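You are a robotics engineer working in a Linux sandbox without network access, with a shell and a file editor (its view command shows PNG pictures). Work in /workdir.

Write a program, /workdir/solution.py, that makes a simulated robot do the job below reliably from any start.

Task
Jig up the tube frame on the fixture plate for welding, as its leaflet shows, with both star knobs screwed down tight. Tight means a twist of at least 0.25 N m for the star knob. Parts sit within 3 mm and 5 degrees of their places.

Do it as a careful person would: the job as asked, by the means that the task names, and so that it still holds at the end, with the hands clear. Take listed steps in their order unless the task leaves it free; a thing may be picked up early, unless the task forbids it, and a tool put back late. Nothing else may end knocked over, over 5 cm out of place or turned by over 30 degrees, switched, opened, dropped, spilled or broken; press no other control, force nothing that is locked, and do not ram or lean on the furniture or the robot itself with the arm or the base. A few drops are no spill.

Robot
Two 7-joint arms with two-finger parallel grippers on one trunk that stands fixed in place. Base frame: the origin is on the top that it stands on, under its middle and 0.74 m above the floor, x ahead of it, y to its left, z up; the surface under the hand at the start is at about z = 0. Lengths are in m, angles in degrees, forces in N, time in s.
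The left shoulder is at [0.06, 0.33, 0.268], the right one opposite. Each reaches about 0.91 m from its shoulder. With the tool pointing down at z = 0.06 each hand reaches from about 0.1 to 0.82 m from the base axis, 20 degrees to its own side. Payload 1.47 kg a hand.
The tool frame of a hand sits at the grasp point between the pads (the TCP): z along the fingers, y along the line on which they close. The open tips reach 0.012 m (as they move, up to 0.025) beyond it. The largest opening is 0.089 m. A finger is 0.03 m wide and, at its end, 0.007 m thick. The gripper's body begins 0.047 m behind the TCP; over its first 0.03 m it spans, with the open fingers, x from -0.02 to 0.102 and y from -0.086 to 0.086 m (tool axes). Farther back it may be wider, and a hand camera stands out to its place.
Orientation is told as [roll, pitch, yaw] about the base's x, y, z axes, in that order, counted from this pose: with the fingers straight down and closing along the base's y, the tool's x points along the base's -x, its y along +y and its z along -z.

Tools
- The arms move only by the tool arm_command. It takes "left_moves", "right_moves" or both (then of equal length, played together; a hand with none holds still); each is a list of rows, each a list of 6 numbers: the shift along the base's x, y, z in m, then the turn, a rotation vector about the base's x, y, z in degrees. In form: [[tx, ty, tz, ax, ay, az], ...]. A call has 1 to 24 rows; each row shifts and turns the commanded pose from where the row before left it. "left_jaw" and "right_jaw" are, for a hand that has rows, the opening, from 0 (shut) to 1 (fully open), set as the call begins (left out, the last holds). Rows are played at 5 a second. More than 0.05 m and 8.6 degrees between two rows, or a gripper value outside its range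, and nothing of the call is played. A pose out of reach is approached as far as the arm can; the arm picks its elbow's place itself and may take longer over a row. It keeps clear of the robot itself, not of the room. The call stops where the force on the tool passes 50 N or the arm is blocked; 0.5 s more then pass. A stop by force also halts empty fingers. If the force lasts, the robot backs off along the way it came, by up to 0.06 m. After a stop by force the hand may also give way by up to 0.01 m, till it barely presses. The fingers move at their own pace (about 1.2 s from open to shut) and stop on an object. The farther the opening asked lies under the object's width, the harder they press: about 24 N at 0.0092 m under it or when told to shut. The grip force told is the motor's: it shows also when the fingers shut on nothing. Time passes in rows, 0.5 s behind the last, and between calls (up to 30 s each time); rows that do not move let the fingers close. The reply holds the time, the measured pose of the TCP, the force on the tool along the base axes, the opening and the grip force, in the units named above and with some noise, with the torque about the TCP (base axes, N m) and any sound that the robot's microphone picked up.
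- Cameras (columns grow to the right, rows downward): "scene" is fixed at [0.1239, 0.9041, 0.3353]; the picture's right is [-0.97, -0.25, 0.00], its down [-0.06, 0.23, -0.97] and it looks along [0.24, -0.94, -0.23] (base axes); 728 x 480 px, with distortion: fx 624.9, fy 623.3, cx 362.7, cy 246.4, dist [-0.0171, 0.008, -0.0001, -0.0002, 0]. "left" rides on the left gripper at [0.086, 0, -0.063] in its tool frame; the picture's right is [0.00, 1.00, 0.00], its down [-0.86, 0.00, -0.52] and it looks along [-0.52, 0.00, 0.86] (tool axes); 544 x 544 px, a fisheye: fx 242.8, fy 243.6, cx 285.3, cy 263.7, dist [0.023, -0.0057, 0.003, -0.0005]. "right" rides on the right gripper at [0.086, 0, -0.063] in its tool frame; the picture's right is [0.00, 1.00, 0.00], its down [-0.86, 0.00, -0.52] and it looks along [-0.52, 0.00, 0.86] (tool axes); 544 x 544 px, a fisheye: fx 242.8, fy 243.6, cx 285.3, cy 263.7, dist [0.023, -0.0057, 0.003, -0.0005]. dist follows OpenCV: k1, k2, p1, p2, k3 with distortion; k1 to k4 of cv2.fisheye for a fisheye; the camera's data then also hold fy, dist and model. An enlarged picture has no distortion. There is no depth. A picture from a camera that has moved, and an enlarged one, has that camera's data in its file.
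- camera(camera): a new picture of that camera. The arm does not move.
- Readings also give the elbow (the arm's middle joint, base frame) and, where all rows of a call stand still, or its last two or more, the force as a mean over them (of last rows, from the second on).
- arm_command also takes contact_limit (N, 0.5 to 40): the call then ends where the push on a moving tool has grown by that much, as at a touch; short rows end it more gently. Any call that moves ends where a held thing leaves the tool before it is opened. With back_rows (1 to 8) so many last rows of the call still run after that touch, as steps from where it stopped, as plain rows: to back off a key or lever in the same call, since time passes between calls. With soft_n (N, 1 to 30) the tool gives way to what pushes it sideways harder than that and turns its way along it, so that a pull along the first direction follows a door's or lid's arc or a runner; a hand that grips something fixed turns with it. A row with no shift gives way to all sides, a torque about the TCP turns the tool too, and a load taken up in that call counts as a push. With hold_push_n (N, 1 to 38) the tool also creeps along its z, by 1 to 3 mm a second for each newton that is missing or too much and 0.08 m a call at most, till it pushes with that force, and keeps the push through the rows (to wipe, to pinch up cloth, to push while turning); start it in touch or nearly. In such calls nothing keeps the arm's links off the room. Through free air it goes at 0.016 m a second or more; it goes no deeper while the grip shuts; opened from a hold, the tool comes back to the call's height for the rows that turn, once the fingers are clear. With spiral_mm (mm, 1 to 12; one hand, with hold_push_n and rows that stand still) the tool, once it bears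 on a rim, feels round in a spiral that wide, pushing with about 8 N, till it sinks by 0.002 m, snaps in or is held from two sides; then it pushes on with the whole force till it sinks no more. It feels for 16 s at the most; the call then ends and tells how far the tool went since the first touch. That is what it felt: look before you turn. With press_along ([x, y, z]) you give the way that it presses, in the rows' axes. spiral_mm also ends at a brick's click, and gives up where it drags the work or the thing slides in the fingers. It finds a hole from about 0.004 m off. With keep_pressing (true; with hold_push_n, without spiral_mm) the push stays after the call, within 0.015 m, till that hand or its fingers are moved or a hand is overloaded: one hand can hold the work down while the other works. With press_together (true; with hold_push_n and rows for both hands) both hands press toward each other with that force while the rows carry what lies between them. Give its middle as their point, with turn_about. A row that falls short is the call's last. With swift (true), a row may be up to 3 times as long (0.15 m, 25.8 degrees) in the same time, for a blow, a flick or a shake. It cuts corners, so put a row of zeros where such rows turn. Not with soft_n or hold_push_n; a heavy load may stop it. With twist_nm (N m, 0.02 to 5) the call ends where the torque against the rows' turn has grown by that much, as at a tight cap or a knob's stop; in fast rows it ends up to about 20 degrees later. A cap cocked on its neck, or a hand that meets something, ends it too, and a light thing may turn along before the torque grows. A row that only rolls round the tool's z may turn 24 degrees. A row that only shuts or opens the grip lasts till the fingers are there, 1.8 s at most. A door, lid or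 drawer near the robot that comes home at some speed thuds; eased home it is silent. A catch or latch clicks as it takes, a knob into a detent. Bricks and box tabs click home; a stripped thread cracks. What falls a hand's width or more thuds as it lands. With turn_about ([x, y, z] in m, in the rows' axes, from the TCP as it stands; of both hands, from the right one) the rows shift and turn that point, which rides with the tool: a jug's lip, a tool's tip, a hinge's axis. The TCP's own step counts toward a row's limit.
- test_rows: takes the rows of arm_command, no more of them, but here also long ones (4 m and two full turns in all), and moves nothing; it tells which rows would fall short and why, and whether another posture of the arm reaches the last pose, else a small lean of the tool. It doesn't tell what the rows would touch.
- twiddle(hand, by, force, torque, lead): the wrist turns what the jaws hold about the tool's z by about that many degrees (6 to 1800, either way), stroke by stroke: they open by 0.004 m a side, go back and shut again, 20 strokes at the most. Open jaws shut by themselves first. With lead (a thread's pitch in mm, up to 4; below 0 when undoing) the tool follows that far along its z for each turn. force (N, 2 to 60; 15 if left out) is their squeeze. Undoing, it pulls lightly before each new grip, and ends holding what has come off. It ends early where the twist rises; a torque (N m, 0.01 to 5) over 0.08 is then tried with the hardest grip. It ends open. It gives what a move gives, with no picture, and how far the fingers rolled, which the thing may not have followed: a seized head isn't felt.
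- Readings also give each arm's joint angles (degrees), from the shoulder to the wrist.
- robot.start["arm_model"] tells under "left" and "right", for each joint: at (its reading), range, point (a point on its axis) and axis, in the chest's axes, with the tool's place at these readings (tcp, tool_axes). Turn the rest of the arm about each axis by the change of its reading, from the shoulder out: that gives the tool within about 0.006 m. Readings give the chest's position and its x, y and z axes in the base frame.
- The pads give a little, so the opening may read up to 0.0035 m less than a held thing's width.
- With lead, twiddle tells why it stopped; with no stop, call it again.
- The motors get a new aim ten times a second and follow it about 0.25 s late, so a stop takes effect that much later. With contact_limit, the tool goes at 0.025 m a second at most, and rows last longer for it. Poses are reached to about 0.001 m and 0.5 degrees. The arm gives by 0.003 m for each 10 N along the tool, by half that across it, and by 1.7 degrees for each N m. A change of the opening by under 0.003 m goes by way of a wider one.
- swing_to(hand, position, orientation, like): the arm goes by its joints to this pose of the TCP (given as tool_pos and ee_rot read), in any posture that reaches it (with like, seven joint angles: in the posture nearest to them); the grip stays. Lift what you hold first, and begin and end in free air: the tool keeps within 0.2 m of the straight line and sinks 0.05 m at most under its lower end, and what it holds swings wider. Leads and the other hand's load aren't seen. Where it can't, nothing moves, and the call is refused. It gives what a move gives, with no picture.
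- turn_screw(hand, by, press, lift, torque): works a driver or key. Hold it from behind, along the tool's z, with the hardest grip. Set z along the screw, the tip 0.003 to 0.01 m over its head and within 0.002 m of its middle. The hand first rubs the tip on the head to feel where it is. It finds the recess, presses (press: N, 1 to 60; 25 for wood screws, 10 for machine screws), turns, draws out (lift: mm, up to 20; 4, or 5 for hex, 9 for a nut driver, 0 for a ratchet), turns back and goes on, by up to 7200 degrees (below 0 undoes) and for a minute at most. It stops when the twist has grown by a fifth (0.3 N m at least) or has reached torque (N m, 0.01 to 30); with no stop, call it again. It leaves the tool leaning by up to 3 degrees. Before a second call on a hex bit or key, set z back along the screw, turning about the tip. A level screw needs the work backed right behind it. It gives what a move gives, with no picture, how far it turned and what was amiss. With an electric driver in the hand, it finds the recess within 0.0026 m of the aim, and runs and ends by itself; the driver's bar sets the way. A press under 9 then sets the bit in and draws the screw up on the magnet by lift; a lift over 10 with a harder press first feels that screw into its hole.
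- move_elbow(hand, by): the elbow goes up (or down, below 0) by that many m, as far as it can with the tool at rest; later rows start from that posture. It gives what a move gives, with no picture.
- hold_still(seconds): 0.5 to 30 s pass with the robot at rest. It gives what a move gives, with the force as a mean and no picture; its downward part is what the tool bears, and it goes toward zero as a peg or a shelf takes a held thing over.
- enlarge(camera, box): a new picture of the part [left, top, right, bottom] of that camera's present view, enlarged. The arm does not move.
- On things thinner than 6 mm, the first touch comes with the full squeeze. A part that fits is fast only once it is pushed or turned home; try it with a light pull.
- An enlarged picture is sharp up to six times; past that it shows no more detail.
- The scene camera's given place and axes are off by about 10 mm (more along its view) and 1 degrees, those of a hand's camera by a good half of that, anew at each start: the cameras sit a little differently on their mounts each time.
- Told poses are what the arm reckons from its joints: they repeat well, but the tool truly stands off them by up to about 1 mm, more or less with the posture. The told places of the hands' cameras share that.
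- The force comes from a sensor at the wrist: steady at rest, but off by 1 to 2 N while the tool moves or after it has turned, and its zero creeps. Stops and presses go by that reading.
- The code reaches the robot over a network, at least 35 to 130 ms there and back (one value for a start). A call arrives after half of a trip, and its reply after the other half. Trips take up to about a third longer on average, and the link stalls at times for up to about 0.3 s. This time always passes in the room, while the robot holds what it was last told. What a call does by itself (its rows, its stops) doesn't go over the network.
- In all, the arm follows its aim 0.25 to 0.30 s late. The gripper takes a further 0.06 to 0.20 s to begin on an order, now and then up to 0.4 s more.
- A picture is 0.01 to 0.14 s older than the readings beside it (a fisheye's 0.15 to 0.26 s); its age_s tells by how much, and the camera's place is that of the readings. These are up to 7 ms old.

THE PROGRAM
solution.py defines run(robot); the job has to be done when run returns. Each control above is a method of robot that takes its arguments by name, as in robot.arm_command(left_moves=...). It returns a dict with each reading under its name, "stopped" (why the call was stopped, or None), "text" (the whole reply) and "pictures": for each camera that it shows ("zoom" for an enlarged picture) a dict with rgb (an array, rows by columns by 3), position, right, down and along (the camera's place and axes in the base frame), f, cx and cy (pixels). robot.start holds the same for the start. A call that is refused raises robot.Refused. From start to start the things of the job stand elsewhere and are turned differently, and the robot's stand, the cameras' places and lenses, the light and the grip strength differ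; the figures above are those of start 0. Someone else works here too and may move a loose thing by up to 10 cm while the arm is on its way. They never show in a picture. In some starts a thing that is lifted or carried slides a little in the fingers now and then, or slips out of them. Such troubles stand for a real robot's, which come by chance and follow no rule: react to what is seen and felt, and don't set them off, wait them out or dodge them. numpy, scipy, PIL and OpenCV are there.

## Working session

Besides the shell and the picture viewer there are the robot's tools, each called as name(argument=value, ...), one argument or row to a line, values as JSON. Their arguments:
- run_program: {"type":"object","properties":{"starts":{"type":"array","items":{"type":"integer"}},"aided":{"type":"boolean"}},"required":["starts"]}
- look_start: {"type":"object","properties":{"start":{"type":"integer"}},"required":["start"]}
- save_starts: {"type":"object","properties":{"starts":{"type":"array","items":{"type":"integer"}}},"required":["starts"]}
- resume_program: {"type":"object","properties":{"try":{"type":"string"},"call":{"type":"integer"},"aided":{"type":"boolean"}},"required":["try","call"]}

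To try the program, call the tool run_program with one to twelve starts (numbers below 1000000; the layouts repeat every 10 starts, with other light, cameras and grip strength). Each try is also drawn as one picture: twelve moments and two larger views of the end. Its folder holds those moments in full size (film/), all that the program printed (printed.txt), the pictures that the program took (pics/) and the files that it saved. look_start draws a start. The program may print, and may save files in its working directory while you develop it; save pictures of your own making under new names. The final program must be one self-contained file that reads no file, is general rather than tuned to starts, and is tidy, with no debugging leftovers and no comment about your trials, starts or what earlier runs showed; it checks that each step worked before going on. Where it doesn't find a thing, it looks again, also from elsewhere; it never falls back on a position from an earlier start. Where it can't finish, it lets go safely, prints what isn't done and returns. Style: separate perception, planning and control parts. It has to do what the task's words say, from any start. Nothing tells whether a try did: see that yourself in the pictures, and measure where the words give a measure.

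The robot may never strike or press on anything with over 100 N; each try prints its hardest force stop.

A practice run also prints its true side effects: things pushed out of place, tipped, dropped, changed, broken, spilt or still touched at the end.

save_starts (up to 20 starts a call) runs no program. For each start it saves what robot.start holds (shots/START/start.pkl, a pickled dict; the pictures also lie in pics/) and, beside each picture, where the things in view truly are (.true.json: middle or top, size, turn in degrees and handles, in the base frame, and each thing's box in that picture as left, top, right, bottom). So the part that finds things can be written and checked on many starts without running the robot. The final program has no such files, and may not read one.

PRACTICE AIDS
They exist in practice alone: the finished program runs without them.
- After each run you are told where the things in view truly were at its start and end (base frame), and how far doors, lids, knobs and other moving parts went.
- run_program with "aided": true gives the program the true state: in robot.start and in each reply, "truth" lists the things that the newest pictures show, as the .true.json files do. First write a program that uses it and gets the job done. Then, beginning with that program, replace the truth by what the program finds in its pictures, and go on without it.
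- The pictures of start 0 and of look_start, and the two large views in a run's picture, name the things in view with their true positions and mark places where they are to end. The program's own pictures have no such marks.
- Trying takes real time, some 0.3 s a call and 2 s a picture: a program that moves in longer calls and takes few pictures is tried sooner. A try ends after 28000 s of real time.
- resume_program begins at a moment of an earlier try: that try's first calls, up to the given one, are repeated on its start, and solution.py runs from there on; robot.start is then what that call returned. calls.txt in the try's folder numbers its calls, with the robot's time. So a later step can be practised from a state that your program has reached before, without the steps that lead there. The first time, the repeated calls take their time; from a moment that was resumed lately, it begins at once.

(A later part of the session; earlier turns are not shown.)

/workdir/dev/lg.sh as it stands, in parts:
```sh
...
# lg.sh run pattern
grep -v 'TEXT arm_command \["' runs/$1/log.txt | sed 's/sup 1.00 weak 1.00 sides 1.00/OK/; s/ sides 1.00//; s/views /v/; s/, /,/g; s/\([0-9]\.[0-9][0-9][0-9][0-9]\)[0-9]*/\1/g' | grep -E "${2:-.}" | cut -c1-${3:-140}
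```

```bash
cd /workdir && sed -n 196,330p runs/021_start32/log.txt | grep -v 'TEXT arm_command \["' | sed 's/sup 1.00 weak 1.00 sides 1.00/OK/; s/ sides 1.00//; s/views /v/; s/, /,/g; s/\([0-9]\.[0-9][0-9][0-9][0-9]\)[0-9]*/\1/g' | cut -c1-220
```

```text
428 625 STEP 16 star knob 1
428 625   options left 39
430 631   chose left [478.6,130.5,28.7,0.0,0.0,10.4] [325.3,65.1,99.1,0.0,0.0,282.9] 0
432 634   before grasp ([-0.13,-0.45,0.11],-0.25,0.0) sup 0.95 weak 0.79 v1 0.044 0.015
436 639   down [0.4,-0.3,-0.2,0.0,0.3,0.0] False [0.1 0.2 0. ] j4 129.2
437 641   shut 0.0396 0.0380
442 652   in hand ([-0.27,1.72,0.57],-0.37,0.33) sup 0.92 weak 0.79 v1 1
442 652   local plate [-0.14  0.27  0.23] sup 0.94 weak 0.94 v0
447 659   lowered [0.1,-0.6,7.6,0.2,-0.2,-0.1] True [ 0.  -0.2  0. ]
449 669   started [-0.1,-0.1,-1.5,-0.2,0.4,-299.7] [-2.  -0.9  5.9] [-0.07 -0.05  0.16]
450 670   pull [-0.3,0.0,-1.4,-0.1,0.3,-299.6] stopped in row 2 (left hand): the force on the tool changed by as much as was asked; the commanded pose now lies on the row's line,as far along as the tool got [-0.5 -0.9  0
452 734 TEXT twiddle ['fingers rolled: 910.0','strokes: 6']
453 795 TEXT twiddle ['fingers rolled: 659.0','strokes: 6','stopped: the twist at the wrist rose to the torque asked for']
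453 795   twiddled [-0.4,0.1,-1.3,-0.7,-0.6,-194.5] the twist at the wrist rose to the torque asked for [-0.04  0.03 -0.14]
455 798   twist 0.0388 [0.0,0.0,0.0,-0.1,-0.1,-0.6] stopped in row 3 (left hand): the torque grew by the amount asked; the commanded pose is now the measured one [ 0.    0.04 -0.08]
457 801 STEP 17 star knob 1
457 801   options left 80
458 801   chose left [475.0,321.9,28.8,-0.0,0.0,161.7] [325.5,-34.9,99.1,0.0,0.0,282.9] 0
460 805   before grasp ([-0.59,0.22,-0.06],0.68,0.0) OK v1 0.044 0.015
464 810   down [-0.0,0.3,0.9,-0.0,-0.1,-0.3] False [ 0.1 -0.1 -0.2] j4 140.4
465 812   shut 0.0393 0.0380
467 815 DROP star knob [410.5,169.4,131.7,0.0,-0.1,162.1]
469 818 MISHAP the star knob slipped out of the fingers
470 819 STEP 17 star knob 2
494 837 SEARCH star knob [0.395 0.133 0.132] TRUE []
494 837   strays star knob 4 [([410,222,9],179,'m1.15 r0.51'),([444,-21,50],99,'m0.73 r0.17'),([441,78,82],92,'m0.67 r0.21')]
509 878   close TRUE []
509 878   strays star knob 5 [([410,221,7],0,'m1.07 r0.46')]
509 878   options left 80
510 878   chose left [408.6,221.2,26.3,-0.0,0.2,270.5] [325.5,-34.9,99.1,0.0,0.0,282.9] 0
512 890   before grasp ([1.71,-0.12,0.87],0.18,0.0) sup 0.89 weak 0.57 v1 0.044 0.0151
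516 896   down [0.3,-0.7,-0.2,-0.1,0.1,-0.1] False [-0.1 -0.4  0. ] j4 150.5
517 897   shut 0.0396 0.0380
521 902   in hand ([-1.99,1.53,-2.02],0.02,0.24) sup 0.85 weak 0.54 v1 1
521 902   local plate [-0.14 -0.04 -0.17] sup 0.96 weak 0.96 v0
526 909   lowered [0.3,-0.1,-1.5,0.2,-0.0,0.2] False [ 0.3 -0.5 -0.4]
528 918   started [-1.7,-1.2,-2.3,0.1,0.0,-299.9] [ 0.3 -1.8  4.8] [ 0.   -0.11  0.14]
529 920   pull [-2.1,-1.3,2.7,0.1,0.0,-300.0] False [ 1.  -1.8 -1.2]
534 930   in hand ([-1.65,1.71,-2.27],0.31,0.41) sup 0.85 weak 0.54 v1 1
534 930   local plate [-0.08 -0.05 -0.35] sup 0.98 weak 0.98 v0
539 937   lowered [0.1,-0.0,-1.1,0.0,0.2,0.1] False [ 0.  -0.2 -0.3]
541 947   started [-1.5,-1.0,-3.4,0.1,-0.1,-300.1] [-0.4 -2.2  4.6] [-0.04 -0.1   0.13]
542 948   pull [-1.7,-1.0,2.3,0.1,-0.1,-300.2] False [ 0.5 -0.9 -0.7]
547 959   in hand ([-1.57,1.89,-1.39],0.99,0.72) sup 0.85 weak 0.54 v1 1
547 959   local plate [-0.16 -0.13 -0.19] sup 0.95 weak 0.95 v0
552 966   lowered [0.2,0.3,-1.3,0.1,-0.1,0.2] False [ 0.1  0.  -0.1]
554 976   started [-1.7,-1.2,-3.1,-0.1,0.0,-299.9] [-1.5 -0.8  5.3] [ 0.06 -0.08  0.12]
555 977   pull [-1.4,-0.9,2.9,-0.2,0.0,-300.0] False [-0.8 -1.9 -0.9]
558 988 MISHAP the star knob did not go into its place
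562 995   set down [0.8,-0.1,-4.4,-0.0,0.2,0.0] True [0.  0.  0.3]
565 999 STEP 17 star knob 3
591 1027 SEARCH star knob [ 0.14  -0.025  0.01 ] TRUE []
591 1027   strays star knob 4 [([141,-25,10],180,'m1.21 r0.53'),([251,135,59],54,'m0.76 r0.05'),([214,-118,43],80,'m0.63 r0.13')]
606 1068   close TRUE []
606 1068   strays star knob 5 [([141,-25,7],0,'m1.10 r0.49')]
606 1068   options right 71
607 1068   chose right [140.1,-24.6,25.6,-0.4,-0.3,-87.9] [326.9,-35.6,99.1,0.0,0.0,25.8] 0
609 1085   before grasp ([-0.35,-0.13,-0.74],0.09,0.01) sup 0.96 weak 0.82 v1 0.044 0.0152
613 1090   down [0.1,0.1,0.1,0.2,0.0,-0.2] False [-0.6  0.1  0.2] j4 160.2
614 1092   shut 0.0396 0.0380
619 1100   in hand ([-0.1,0.26,2.78],-0.12,11.52) sup 0.81 weak 0.64 v1 1
619 1100   local plate [0.12 0.37 0.11] sup 0.99 weak 0.99 v0
624 1107   lowered [0.5,0.2,8.3,0.1,0.2,0.0] True [ 0.1 -0.2  0.1]
626 1117   started [-1.9,3.4,-7.7,-0.0,-0.3,-299.6] [-1.8  4.5  1.7] [-0.02 -0.07  0.14]
627 1118   pull [-2.2,3.2,-2.4,-0.3,-0.7,-299.8] False [ 1.9  6.7 -2.8]
632 1128   in hand ([-1.1,0.63,-0.45],0.53,0.93) sup 0.88 weak 0.75 v1 1
632 1128   local plate [0.13 0.08 0.13] sup 0.97 weak 0.97 v0
637 1135   lowered [0.4,-0.1,-0.8,0.0,0.0,-0.2] False [-0.2  0.1  0.1]
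639 1145   started [0.9,1.0,-4.2,0.2,0.0,-300.3] [-2.7 -0.9  5.6] [-0.12 -0.06  0.09]
640 1146   pull [0.9,0.6,0.6,0.2,0.1,-300.3] False [-1.  -0.1 -0.3]
645 1157   in hand ([-0.06,0.56,0.14],0.61,2.58) sup 0.83 weak 0.43 v1 1
645 1157   local plate [0.14 0.2  0.03] sup 0.97 weak 0.97 v0
650 1164   lowered [-0.1,-0.6,-1.1,-0.1,-0.0,0.3] False [-0.2  0.3 -0.2]
652 1174   started [0.1,0.5,-4.0,0.3,0.1,-300.1] [-2.9 -0.6  5.7] [-0.18 -0.03  0.1 ]
653 1175   pull [0.2,0.5,0.9,0.4,0.1,-300.1] False [-1.1  0.3 -0.8]
656 1185 MISHAP the star knob did not go into its place
660 1192   set down [0.4,1.0,-4.1,-0.3,0.0,0.2] True [ 0.  -0.1  0.3]
663 1197 STEP 17 star knob 4
681 1211 SEARCH star knob [ 0.14  -0.045  0.01 ] TRUE []
681 1211   strays star knob 3 [([141,-45,10],179,'m1.22 r0.51'),([208,85,69],90,'m0.67 r0.10'),([278,-124,44],93,'m0.59 r0.08')]
696 1252   close TRUE []
696 1252   strays star knob 5 [([141,-44,7],1,'m1.05 r0.45')]
696 1252   options right 72
697 1252   chose right [141.4,-45.3,25.9,0.2,0.5,24.4] [326.9,-35.6,99.1,0.0,0.0,25.8] 0
699 1269   before grasp ([-0.29,-0.08,-0.41],0.18,0.0) sup 0.94 weak 0.82 v1 0.044 0.0153
703 1275   down [0.5,0.7,-0.3,-0.2,-0.2,-0.0] False [-0.3  0.   0.1] j4 163.9
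704 1276   shut 0.0399 0.0380
708 1281   in hand ([0.88,0.42,-0.1],0.28,2.34) sup 0.85 weak 0.75 v1 1
708 1281   local plate [0.21 0.16 0.14] sup 0.97 weak 0.97 v0
713 1288   lowered [-0.5,0.1,-0.8,-0.1,-0.3,0.2] False [-0.1 -0.5 -0.7]
715 1298   started [-0.4,1.3,-3.4,-0.4,-0.3,-299.8] [-0.6  1.   3.9] [-0.04 -0.01  0.08]
716 1299   pull [-1.0,0.6,1.2,-0.3,-0.2,-299.5] False [-0.3  0.5 -0.3]
721 1310   in hand ([0.35,0.72,-0.18],0.65,1.88) sup 0.91 weak 0.64 v1 1
721 1310   local plate [ 0.09  0.16 -0.02] sup 0.97 weak 0.97 v0
726 1316   lowered [0.6,0.5,-0.9,-0.1,0.2,0.3] False [-0.2 -0.1  0.3]
728 1326   started [-1.4,1.4,-3.6,0.0,0.0,-299.8] [-0.2  0.   4. ] [-0.21  0.05  0.11]
729 1327   pull [-2.0,0.8,0.6,0.0,0.1,-299.7] False [-0.5 -0.3 -0.5]
734 1338   in hand ([1.44,0.51,-0.27],0.71,3.9) sup 0.83 weak 0.64 v1 1
734 1338   local plate [-0.08  0.19 -0.09] sup 0.98 weak 0.98 v0
739 1345   lowered [0.1,-0.2,-1.3,0.3,-0.0,-0.0] False [-0.1 -0.3 -0.2]
741 1357   started [-1.4,2.1,-3.4,-0.1,0.0,-300.2] [-2.5 -0.8  4.5] [-0.07  0.02  0.1 ]
742 1358   pull [-1.5,1.6,0.8,0.0,0.1,-300.2] False [-0.3  0.1 -0.6]
745 1369 MISHAP the star knob did not go into its place
749 1375   set down [0.1,-0.1,-4.2,0.1,0.1,-0.1] True [-0.5 -0.2  0.9]
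752 1380 STEP 17 star knob 5
770 1395 SEARCH star knob [ 0.14  -0.045  0.01 ] TRUE []
770 1395   strays star knob 3 [([140,-45,10],179,'m1.25 r0.52'),([208,86,68],89,'m0.63 r0.11'),([211,115,51],61,'m0.62 r0.10')]
785 1436   close TRUE []
785 1436   strays star knob 5 [([141,-45,7],0,'m1.10 r0.47')]
785 1436   options right 78
786 1436   chose right [141.0,-46.2,25.8,0.2,0.2,21.7] [326.9,-35.6,99.1,0.0,0.0,25.8] 0
788 1450   before grasp ([1.53,-0.15,0.53],0.19,0.01) sup 0.93 weak 0.64 v1 0.044 0.0151
792 1456   down [0.2,0.6,0.6,-0.1,-0.1,-0.1] False [ 0.4  0.  -0.4] j4 164.6
793 1457   shut 0.0396 0.0380
797 1462   in hand ([-2.08,0.62,-1.69],0.14,0.3) sup 0.89 weak 0.61 v1 1
797 1462   local plate [0.17 0.1  0.16] sup 0.96 weak 0.96 v0
802 1469   lowered [0.7,-0.2,-0.6,-0.0,0.2,0.2] False [-0.1  0.2  0.1]
804 1479   started [1.4,0.3,-4.2,0.1,0.3,-300.1] [-1.5 -0.4  2.9] [-0.17  0.02  0.1 ]
805 1480   pull [1.4,0.4,1.7,-0.1,0.7,-300.2] False [-0.4  0.2 -0.7]
810 1491   in hand ([-0.95,0.02,-1.46],0.48,2.48) sup 0.83 weak 0.50 v1 1
810 1491   local plate [-0.1   0.33  0.03] sup 0.99 weak 0.99 v0
815 1497   lowered [-0.1,0.0,-1.3,-0.0,-0.1,0.1] False [ 0.2 -0.1 -0.7]
817 1507   started [0.7,0.5,-3.1,-0.1,0.0,-300.1] [-1.4 -0.4  3.3] [-0.21  0.06  0.11]
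818 1508   pull [0.2,-0.1,2.3,-0.1,0.0,-300.0] False [ 0.2 -0.3 -0.9]
823 1519   in hand ([-1.97,0.66,-1.3],1.46,2.45) sup 0.91 weak 0.71 v1 1
823 1519   local plate [-0.11  0.04  0.13] sup 0.97 weak 0.97 v0
828 1526   lowered [0.5,0.8,-0.9,0.1,-0.1,0.3] False [-0.1 -0.4 -0.4]
830 1535   started [1.0,-0.1,-4.6,-0.2,-0.2,-299.8] [-1.1 -0.5  5.6] [-0.13 -0.08  0.09]
831 1536   pull [0.9,-0.6,0.6,-0.2,-0.2,-299.9] False [ 0.5  0.  -0.2]
834 1547 MISHAP the star knob did not go into its place
838 1553   set down [0.4,-0.4,-5.4,0.1,-0.1,-0.2] True [-0.4  0.1  0.1]
841 1558 STEP 17 star knob 6
859 1572 SEARCH star knob [ 0.14  -0.045  0.01 ] TRUE []
859 1572   strays star knob 3 [([140,-46,10],179,'m1.19 r0.54'),([217,76,81],112,'m0.78 r0.06'),([265,-119,52],89,'m0.69 r0.15')]
874 1613   close TRUE []
```

View /workdir/runs/021_start32/film.png

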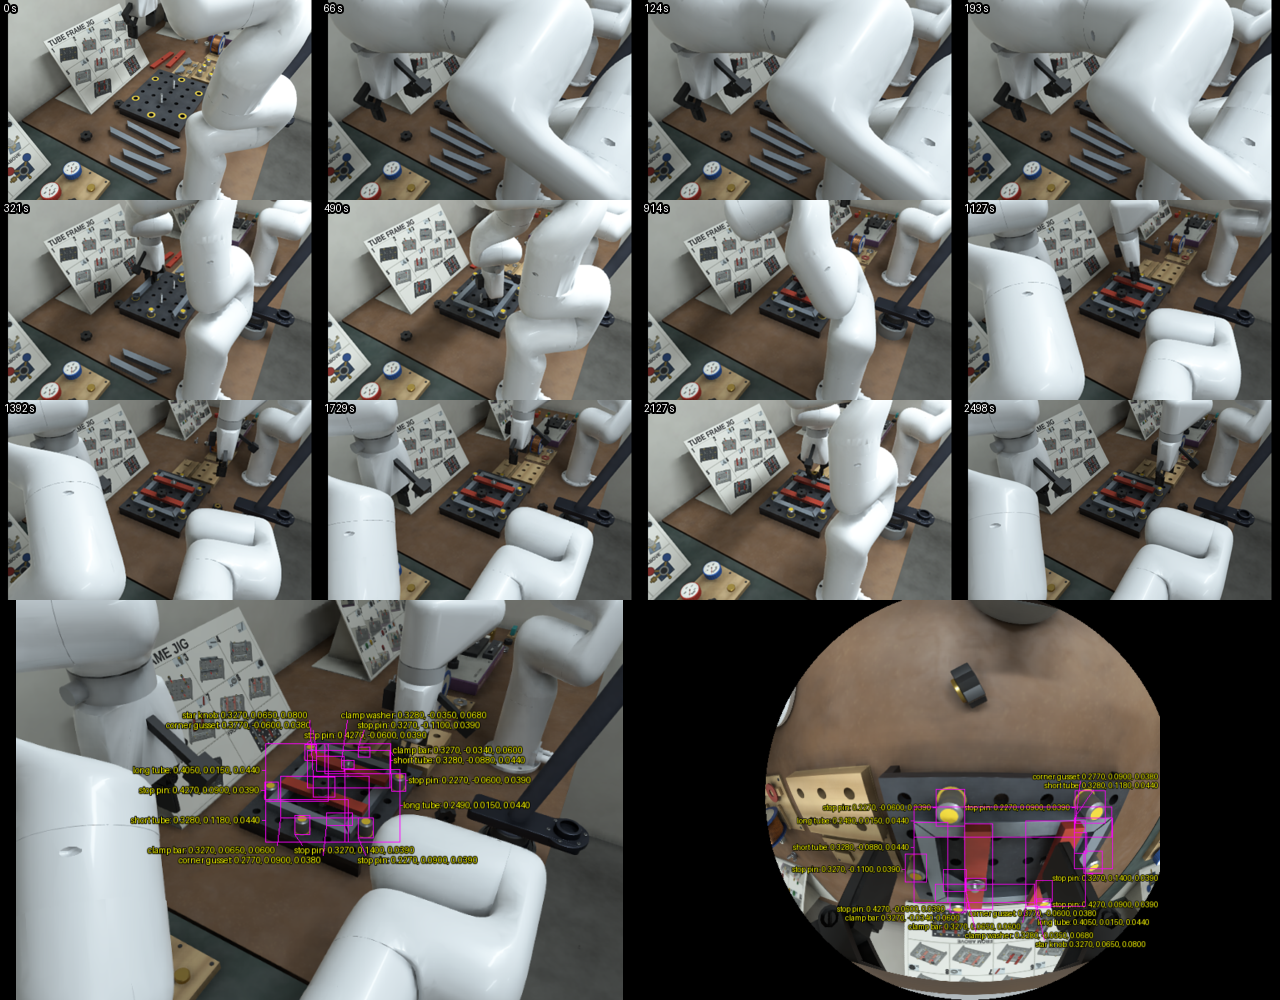

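```bash
cd /workdir && cat src/a_model.py
```

```text
"""Jig up the tube frame on the fixture plate, in the order of its leaflet.

Lengths are in metres and angles in degrees. A "pose" is a 4 x 4 matrix; a hand's
"stance" is [x, y, z, roll, pitch, yaw] with the yaw counted on past a full turn.
"""
import contextlib
import copy
import itertools
from dataclasses import dataclass, replace

import cv2
import numpy as np
from scipy.ndimage import minimum_filter1d
from scipy.optimize import least_squares
from scipy.spatial import cKDTree
from scipy.spatial.transform import Rotation

# ======================================================================================
# Geometry
# ======================================================================================

FINGERS_DOWN = np.diag([-1.0, 1.0, -1.0, 1.0])


def make_pose(x=0.0, y=0.0, z=0.0, roll=0.0, pitch=0.0, yaw=0.0):
    pose = np.eye(4)
    pose[:3, :3] = Rotation.from_euler("xyz", [roll, pitch, yaw], degrees=True).as_matrix()
    pose[:3, 3] = x, y, z
    return pose


def small_pose(step):
    """The pose of a shift (m) and a rotation vector (rad)."""
    pose = np.eye(4)
    pose[:3, :3] = cv2.Rodrigues(np.asarray(step[3:6], float))[0]
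    pose[:3, 3] = step[:3]
    return pose


def apply(pose, points):
    return np.asarray(points) @ pose[:3, :3].T + pose[:3, 3]


def inverse(pose):
    return np.linalg.inv(pose)


def wrap(angle, period=360.0):
    return (angle + period / 2) % period - period / 2


def yaw_of(pose):
    return np.degrees(np.arctan2(pose[1, 0], pose[0, 0]))


def tilt_of(pose):
    return np.degrees(np.arccos(np.clip(pose[2, 2], -1, 1)))


def tool_pose(stance):
    return make_pose(*stance) @ FINGERS_DOWN


def stance_of(pose, near_yaw):
    angles = Rotation.from_matrix((pose @ FINGERS_DOWN)[:3, :3]).as_euler("xyz", degrees=True)
    angles[2] = near_yaw + wrap(angles[2] - near_yaw)
    return np.r_[pose[:3, 3], angles]


def raised(stance, by):
    return stance + np.r_[0, 0, by, 0, 0, 0]


def backed(stance, by):
    """The stance moved as steeply upward as the faces of its pads allow."""
    closing = tool_pose(stance)[:3, 1]
    way = np.array([0, 0, 1]) - closing[2] * closing
    return stance + np.r_[by * way / np.linalg.norm(way), 0, 0, 0]


def corners(boxes):
    """The eight corners of each box (low corner, high corner)."""
    return np.array([list(itertools.product(*zip(low, high))) for low, high in boxes])


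def circle(radius, count=32):
    angles = np.arange(count) * 2 * np.pi / count
    return radius * np.c_[np.cos(angles), np.sin(angles)]


def rectangle(length, width):
    return np.array([[-1, -1], [1, -1], [1, 1], [-1, 1]]) * [length / 2, width / 2]


def walk_outline(outline, spacing):
    """Points along an anticlockwise outline, with the outward normal and the side's number there.

    An outline of many corners counts as having four sides.
    """
    points, normals, sides = [], [], []
    for side, (a, b) in enumerate(zip(outline, np.roll(outline, -1, axis=0))):
        length = np.linalg.norm(b - a)
        count = max(1, round(length / spacing))
        points += [a + (b - a) * (k + 0.5) / count for k in range(count)]
        normals += [(b - a)[::-1] * [1, -1] / length] * count
        sides += [side if len(outline) < 8 else 4 * side // len(outline)] * count
    return np.array(points), np.array(normals), np.array(sides)


def cover(outline, z, spacing=0.003):
    """Points that cover a level outline and its inside."""
    steps = [np.arange(low, high, spacing) for low, high in zip(outline.min(0), outline.max(0))]
    inside = [spot for spot in itertools.product(*steps) if cv2.pointPolygonTest(np.float32(outline), spot, False) > 0]
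    spots = np.vstack([outline, walk_outline(outline, spacing)[0], *inside])
    return np.c_[spots, np.full(len(spots), z)]


# A sample of an edge: the two faces that meet there, and the side of the model that it belongs to.
# A side of -1 may help a fit but need not be found. A smooth edge shows only as a silhouette.
EDGE = np.dtype([("point", float, 3), ("tangent", float, 3), ("faces", float, (2, 3)), ("side", int), ("smooth", bool)])


def rim(outline, z, spacing, slopes, first_side=0, one_side=False):
    """Edge samples of a level outline, between faces of two slopes (0: a top, 180: a bottom)."""
    points, normals, sides = walk_outline(outline, spacing)
    edges = np.zeros(len(points), EDGE)
    edges["point"][:, :2], edges["point"][:, 2] = points, z
    edges["tangent"][:, :2] = normals[:, ::-1] * [-1, 1]
    edges["faces"][..., :2] = normals[:, None] * np.sin(np.radians(slopes))[:, None]
    edges["faces"][..., 2] = np.cos(np.radians(slopes))
    edges["side"] = first_side + (0 if one_side else sides)
    return edges


def uprights(outline, top, bottom, first_side):
    """Edge samples down the corners of an outline; those of a round one are smooth."""
    normals, heights = walk_outline(outline, 1.0)[1], np.arange(bottom + 0.001, top, 0.002)
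    edges = np.zeros((len(heights), len(outline)), EDGE)
    edges["point"][..., :2], edges["point"][..., 2] = outline, heights[:, None]
    edges["tangent"][..., 2] = 1
    edges["faces"][..., :2] = np.stack([normals, np.roll(normals, 1, axis=0)], 1)
    edges["smooth"] = len(outline) >= 8
    edges["side"] = first_side + (0 if len(outline) >= 8 else np.arange(len(outline)))
    return edges.ravel()


# ======================================================================================
# The kit: its parts, and their places as the leaflet shows them
# ======================================================================================


@dataclass(eq=False)
class Kind:
    """A kind of part. Its origin is the middle of its top face; jaws close along its y."""
    name: str
    outline: np.ndarray      # of the body, seen from above
    height: float            # of the body
    turns: int               # how many turns about z look alike; 0 for a round part
    colour: str
    grip_depth: float        # how far below its top the finger tips take it
    entry: float             # how far above its place it may first touch the jig
    bore: np.ndarray = None  # outline of the hole in its top face
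    face: np.ndarray = None  # the outline that stands out on top, if not the body's
    chamfer: float = 0.0     # from that face down to the body's outline
    shank: float = 0.0       # length of the round shank under the body
    shank_radius: float = 0.0

    def __post_init__(self):
        self.radius = np.linalg.norm(self.outline, axis=1).max()
        self.width = np.ptp(self.outline[:, 1])
        self.length = self.height + self.shank
        self.middle = np.array([0, 0, -self.length / 2])
        self.span = np.hypot(self.radius, self.length / 2)
        self.is_long = bool(self.radius > 0.05)
        self.face = self.outline if self.face is None else self.face
        layers = [cover(self.outline, z) for z in np.linspace(0, -self.height, 2 + int(self.height / 0.01))]
        layers += [cover(circle(self.shank_radius, 12), -self.length)] if self.shank else []
        self.cloud = np.vstack(layers)
        points, normals, _ = walk_outline(self.outline, self.radius / 4)
        self.core = np.c_[points - min(0.003 + self.chamfer, self.width / 8) * normals, np.full(len(points), -self.height / 2)]
        self.edges = np.concatenate(list(self.trace_edges()))

    def trace_edges(self):
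        spacing, face_below = 0.004 if self.is_long else 0.002, self.outline if self.shank else self.face
        yield rim(self.face, 0, spacing, (0, 0 if self.chamfer else 90))
        yield rim(face_below, -self.height, spacing, (90, 180), 10)
        yield uprights(self.outline, -self.chamfer, -self.height, 20)
        if self.chamfer:
            yield rim(circle(self.radius - self.chamfer), -0.0003, spacing, (0, 45), 29, True)
            yield rim(self.outline, -self.chamfer, spacing, (45, 90), 30, True)
        if self.bore is not None:
            yield rim(self.bore, 0, spacing, (0, 0), 31, True)
            yield rim(circle(0.005, 20) if self.shank else self.bore, -self.length, spacing, (180, 180), 32, True)
        if self.shank > 0.01:
            yield rim(circle(self.shank_radius - 0.001, 20), -self.length, spacing, (90, 180), 33, True)
            yield uprights(circle(self.shank_radius), -self.height - 0.003, -self.length, 34)
        elif self.shank:
            yield rim(circle(self.shank_radius), -self.length, spacing, (130, 180), 35)

    def edges_at(self, pose):
        """Its edges as they count in this pose: marks on top and the outline from above must be found."""
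        up, edges = pose[2, :3], self.edges.copy()
        low, high = np.sort(edges["faces"] @ up).T
        needed = np.where(edges["smooth"], np.abs(high) < 0.6, (high > 0.45) & ((low < 0.45) | (low == high)))
        edges["side"][~needed] = -1
        return edges[(np.abs(edges["tangent"] @ up) < 0.8) & (high > -0.7)]


def mitred(length):
    half = length / 2
    return np.array([[-half, -0.01], [half, -0.01], [half - 0.02, 0.01], [0.02 - half, 0.01]])


def star(radius):
    """A seven-lobed outline with one tip on its y axis."""
    return circle(radius, 28)[:, ::-1] * [-1, 1] * np.tile([1, 0.903, 0.805, 0.903], 7)[:, None]


PIN = Kind("stop pin", circle(0.0125), 0.0273, 0, "steel or yellow", 0.021, 0.018,
           face=circle(0.008), chamfer=0.0025, shank=0.018, shank_radius=0.0078)
LONG_TUBE = Kind("long tube", mitred(0.223), 0.020, 1, "steel", 0.017, 0.025)
SHORT_TUBE = Kind("short tube", mitred(0.173), 0.020, 1, "steel", 0.017, 0.025)
GUSSET = Kind("corner gusset", np.array([[-31.1, -15.9], [31.1, -15.9], [36, -11], [9.1, 15.9],
                                         [-9.1, 15.9], [-36, -11]]) / 1000, 0.008, 1, "steel", 0.007, 0.020)
BAR = Kind("clamp bar", rectangle(0.172, 0.025), 0.012, 2, "red", 0.010, 0.025, bore=circle(0.0055, 20))
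WASHER = Kind("clamp washer", circle(0.012), 0.004, 0, "steel", 0.004, 0.013,
              bore=circle(0.006, 20), face=circle(0.0115))
KNOB = Kind("star knob", star(0.02), 0.016, 7, "black", 0.015, 0.009,
            bore=star(0.00595), face=star(0.0195), shank=0.004, shank_radius=0.012)
KINDS = (PIN, LONG_TUBE, SHORT_TUBE, GUSSET, BAR, WASHER, KNOB)
TUBES = (LONG_TUBE, SHORT_TUBE)

# The plate's origin is the middle of its top face; its y runs through both studs.
PLATE_OUTLINE = rectangle(0.25, 0.30)
PLATE_HEIGHT = 0.034
HOLES = np.array([[x, y, 0] for x in np.linspace(-0.1, 0.1, 5) for y in np.linspace(-0.125, 0.125, 6)])
HOLE_RADIUS = 0.008
RINGS = np.array([[0, 0.125], [0.1, 0.075], [-0.1, 0.075], [0.1, -0.075], [-0.1, -0.075], [0, -0.125]])
RING_RADIUS = 0.015
STUDS = np.array([[0, 0.05], [0, -0.05]])
STUD_HEIGHT = 0.045
PLATE_BOX = (np.r_[PLATE_OUTLINE[0], -PLATE_HEIGHT], np.r_[PLATE_OUTLINE[2], 0])
STUD_BOX = (np.array([-0.006, -0.006, 0]), np.array([0.006, 0.006, STUD_HEIGHT]))
THREAD_PITCH_MM = 1.5
PLATE_EDGES = np.concatenate([rim(circle(HOLE_RADIUS, 16) + hole[:2], 0, 1, (0, 0), one_side=True) for hole in HOLES]
                             + [rim(circle(RING_RADIUS) + ring, 0, 1, (0, 0), one_side=True) for ring in RINGS])


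# The boards of the racks: the kinds that they bear, how far they reach beyond these along and across, their height.
RACK_BOARDS = (((PIN,), 0.030, 0.028, 0.024), ((WASHER,), 0.042, 0.006, 0.012),
               ((GUSSET,), 0.019, 0.012, 0.012), ((GUSSET, WASHER), 0.036, 0.030, 0.004))
RACK_FLOORS = {PIN: 0.024, GUSSET: 0.012, WASHER: 0.012}


@dataclass(eq=False)
class Part:
    kind: Kind
    pose: np.ndarray

    @property
    def cloud(self):
        return apply(self.pose, self.kind.cloud)

    @property
    def middle(self):
        return apply(self.pose, self.kind.middle)

    @property
    def screen(self):
        """A box just inside its body."""
        outline = self.kind.outline
        return self.pose, (np.r_[outline.min(0), -self.kind.height] + 0.0013, np.r_[outline.max(0), 0] - 0.0013)

    def holds(self, point, margin=0.004):
        return np.linalg.norm(self.cloud - point, axis=1).min() < margin

    def right_way_up(self):
        """The same part, turned over if it lies on its back and both its faces are alike."""
        if self.kind.shank or self.pose[2, 2] >= 0:
            return self
        return Part(self.kind, self.pose @ make_pose(z=-self.kind.height, pitch=180))


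def leaflet_places():
    """Every part at its place in the plate's frame, in the leaflet's order."""
    ends = (make_pose(), make_pose(yaw=180))
    corner = make_pose(0.0675, -0.0925, GUSSET.height, yaw=-135)
    on_studs = ((BAR, 0.032), (WASHER, 0.036), (KNOB, 0.056))
    return ([Part(PIN, make_pose(*ring, PIN.height)) for ring in RINGS]
            + [Part(LONG_TUBE, end @ make_pose(-0.0775, 0, LONG_TUBE.height, yaw=-90)) for end in ends]
            + [Part(SHORT_TUBE, end @ make_pose(0, -0.1025, SHORT_TUBE.height)) for end in ends]
            + [Part(GUSSET, end @ corner @ make_pose(y=-0.0249)) for end in ends]
            + [Part(kind, make_pose(*stud, z)) for kind, z in on_studs for stud in STUDS])


# ======================================================================================
# The robot's hand
# ======================================================================================

FULL_OPENING = 0.0887


def finger_reach(opening):
    """How far the finger tips stand beyond the TCP; the fingers swing on links."""
    return np.sqrt(0.055 ** 2 - (opening / 2 - 0.009) ** 2) - 0.030


def hand_boxes(opening):
    """The gripper as boxes (low corner, high corner) in its tool frame."""
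    tip, pad = finger_reach(opening), opening / 2
    finger = [((-0.0155, pad, tip - 0.043), (0.0155, pad + 0.007, tip)),
              ((-0.008, pad + 0.007, tip - 0.043), (0.008, pad + 0.013, tip - 0.008)),
              ((-0.015, pad, tip - 0.055), (0.015, pad + 0.020, tip - 0.043)),
              ((-0.015, pad, tip - 0.070), (0.015, pad + 0.034, tip - 0.055)),
              ((-0.015, 0.0, -0.090), (0.015, pad + 0.047, tip - 0.070))]
    mirrored = [((a[0], -b[1], a[2]), (b[0], -a[1], b[2])) for a, b in finger]
    body = [((-0.028, -0.052, -0.150), (0.028, 0.052, -0.047))]
    return np.array(finger + mirrored + body)


CAMERA_PLACE = (0.086, 0.0, -0.063)
CAMERA_AND_WRIST = np.array([((0.060, -0.020, -0.110), (0.105, 0.020, -0.047)),
                             ((-0.060, -0.020, -0.150), (-0.028, 0.020, -0.075)),
                             ((-0.045, -0.045, -0.330), (0.045, 0.045, -0.150))])
HAND_CORNERS = corners([*hand_boxes(0.02), *hand_boxes(FULL_OPENING), *CAMERA_AND_WRIST]).reshape(-1, 3)
```

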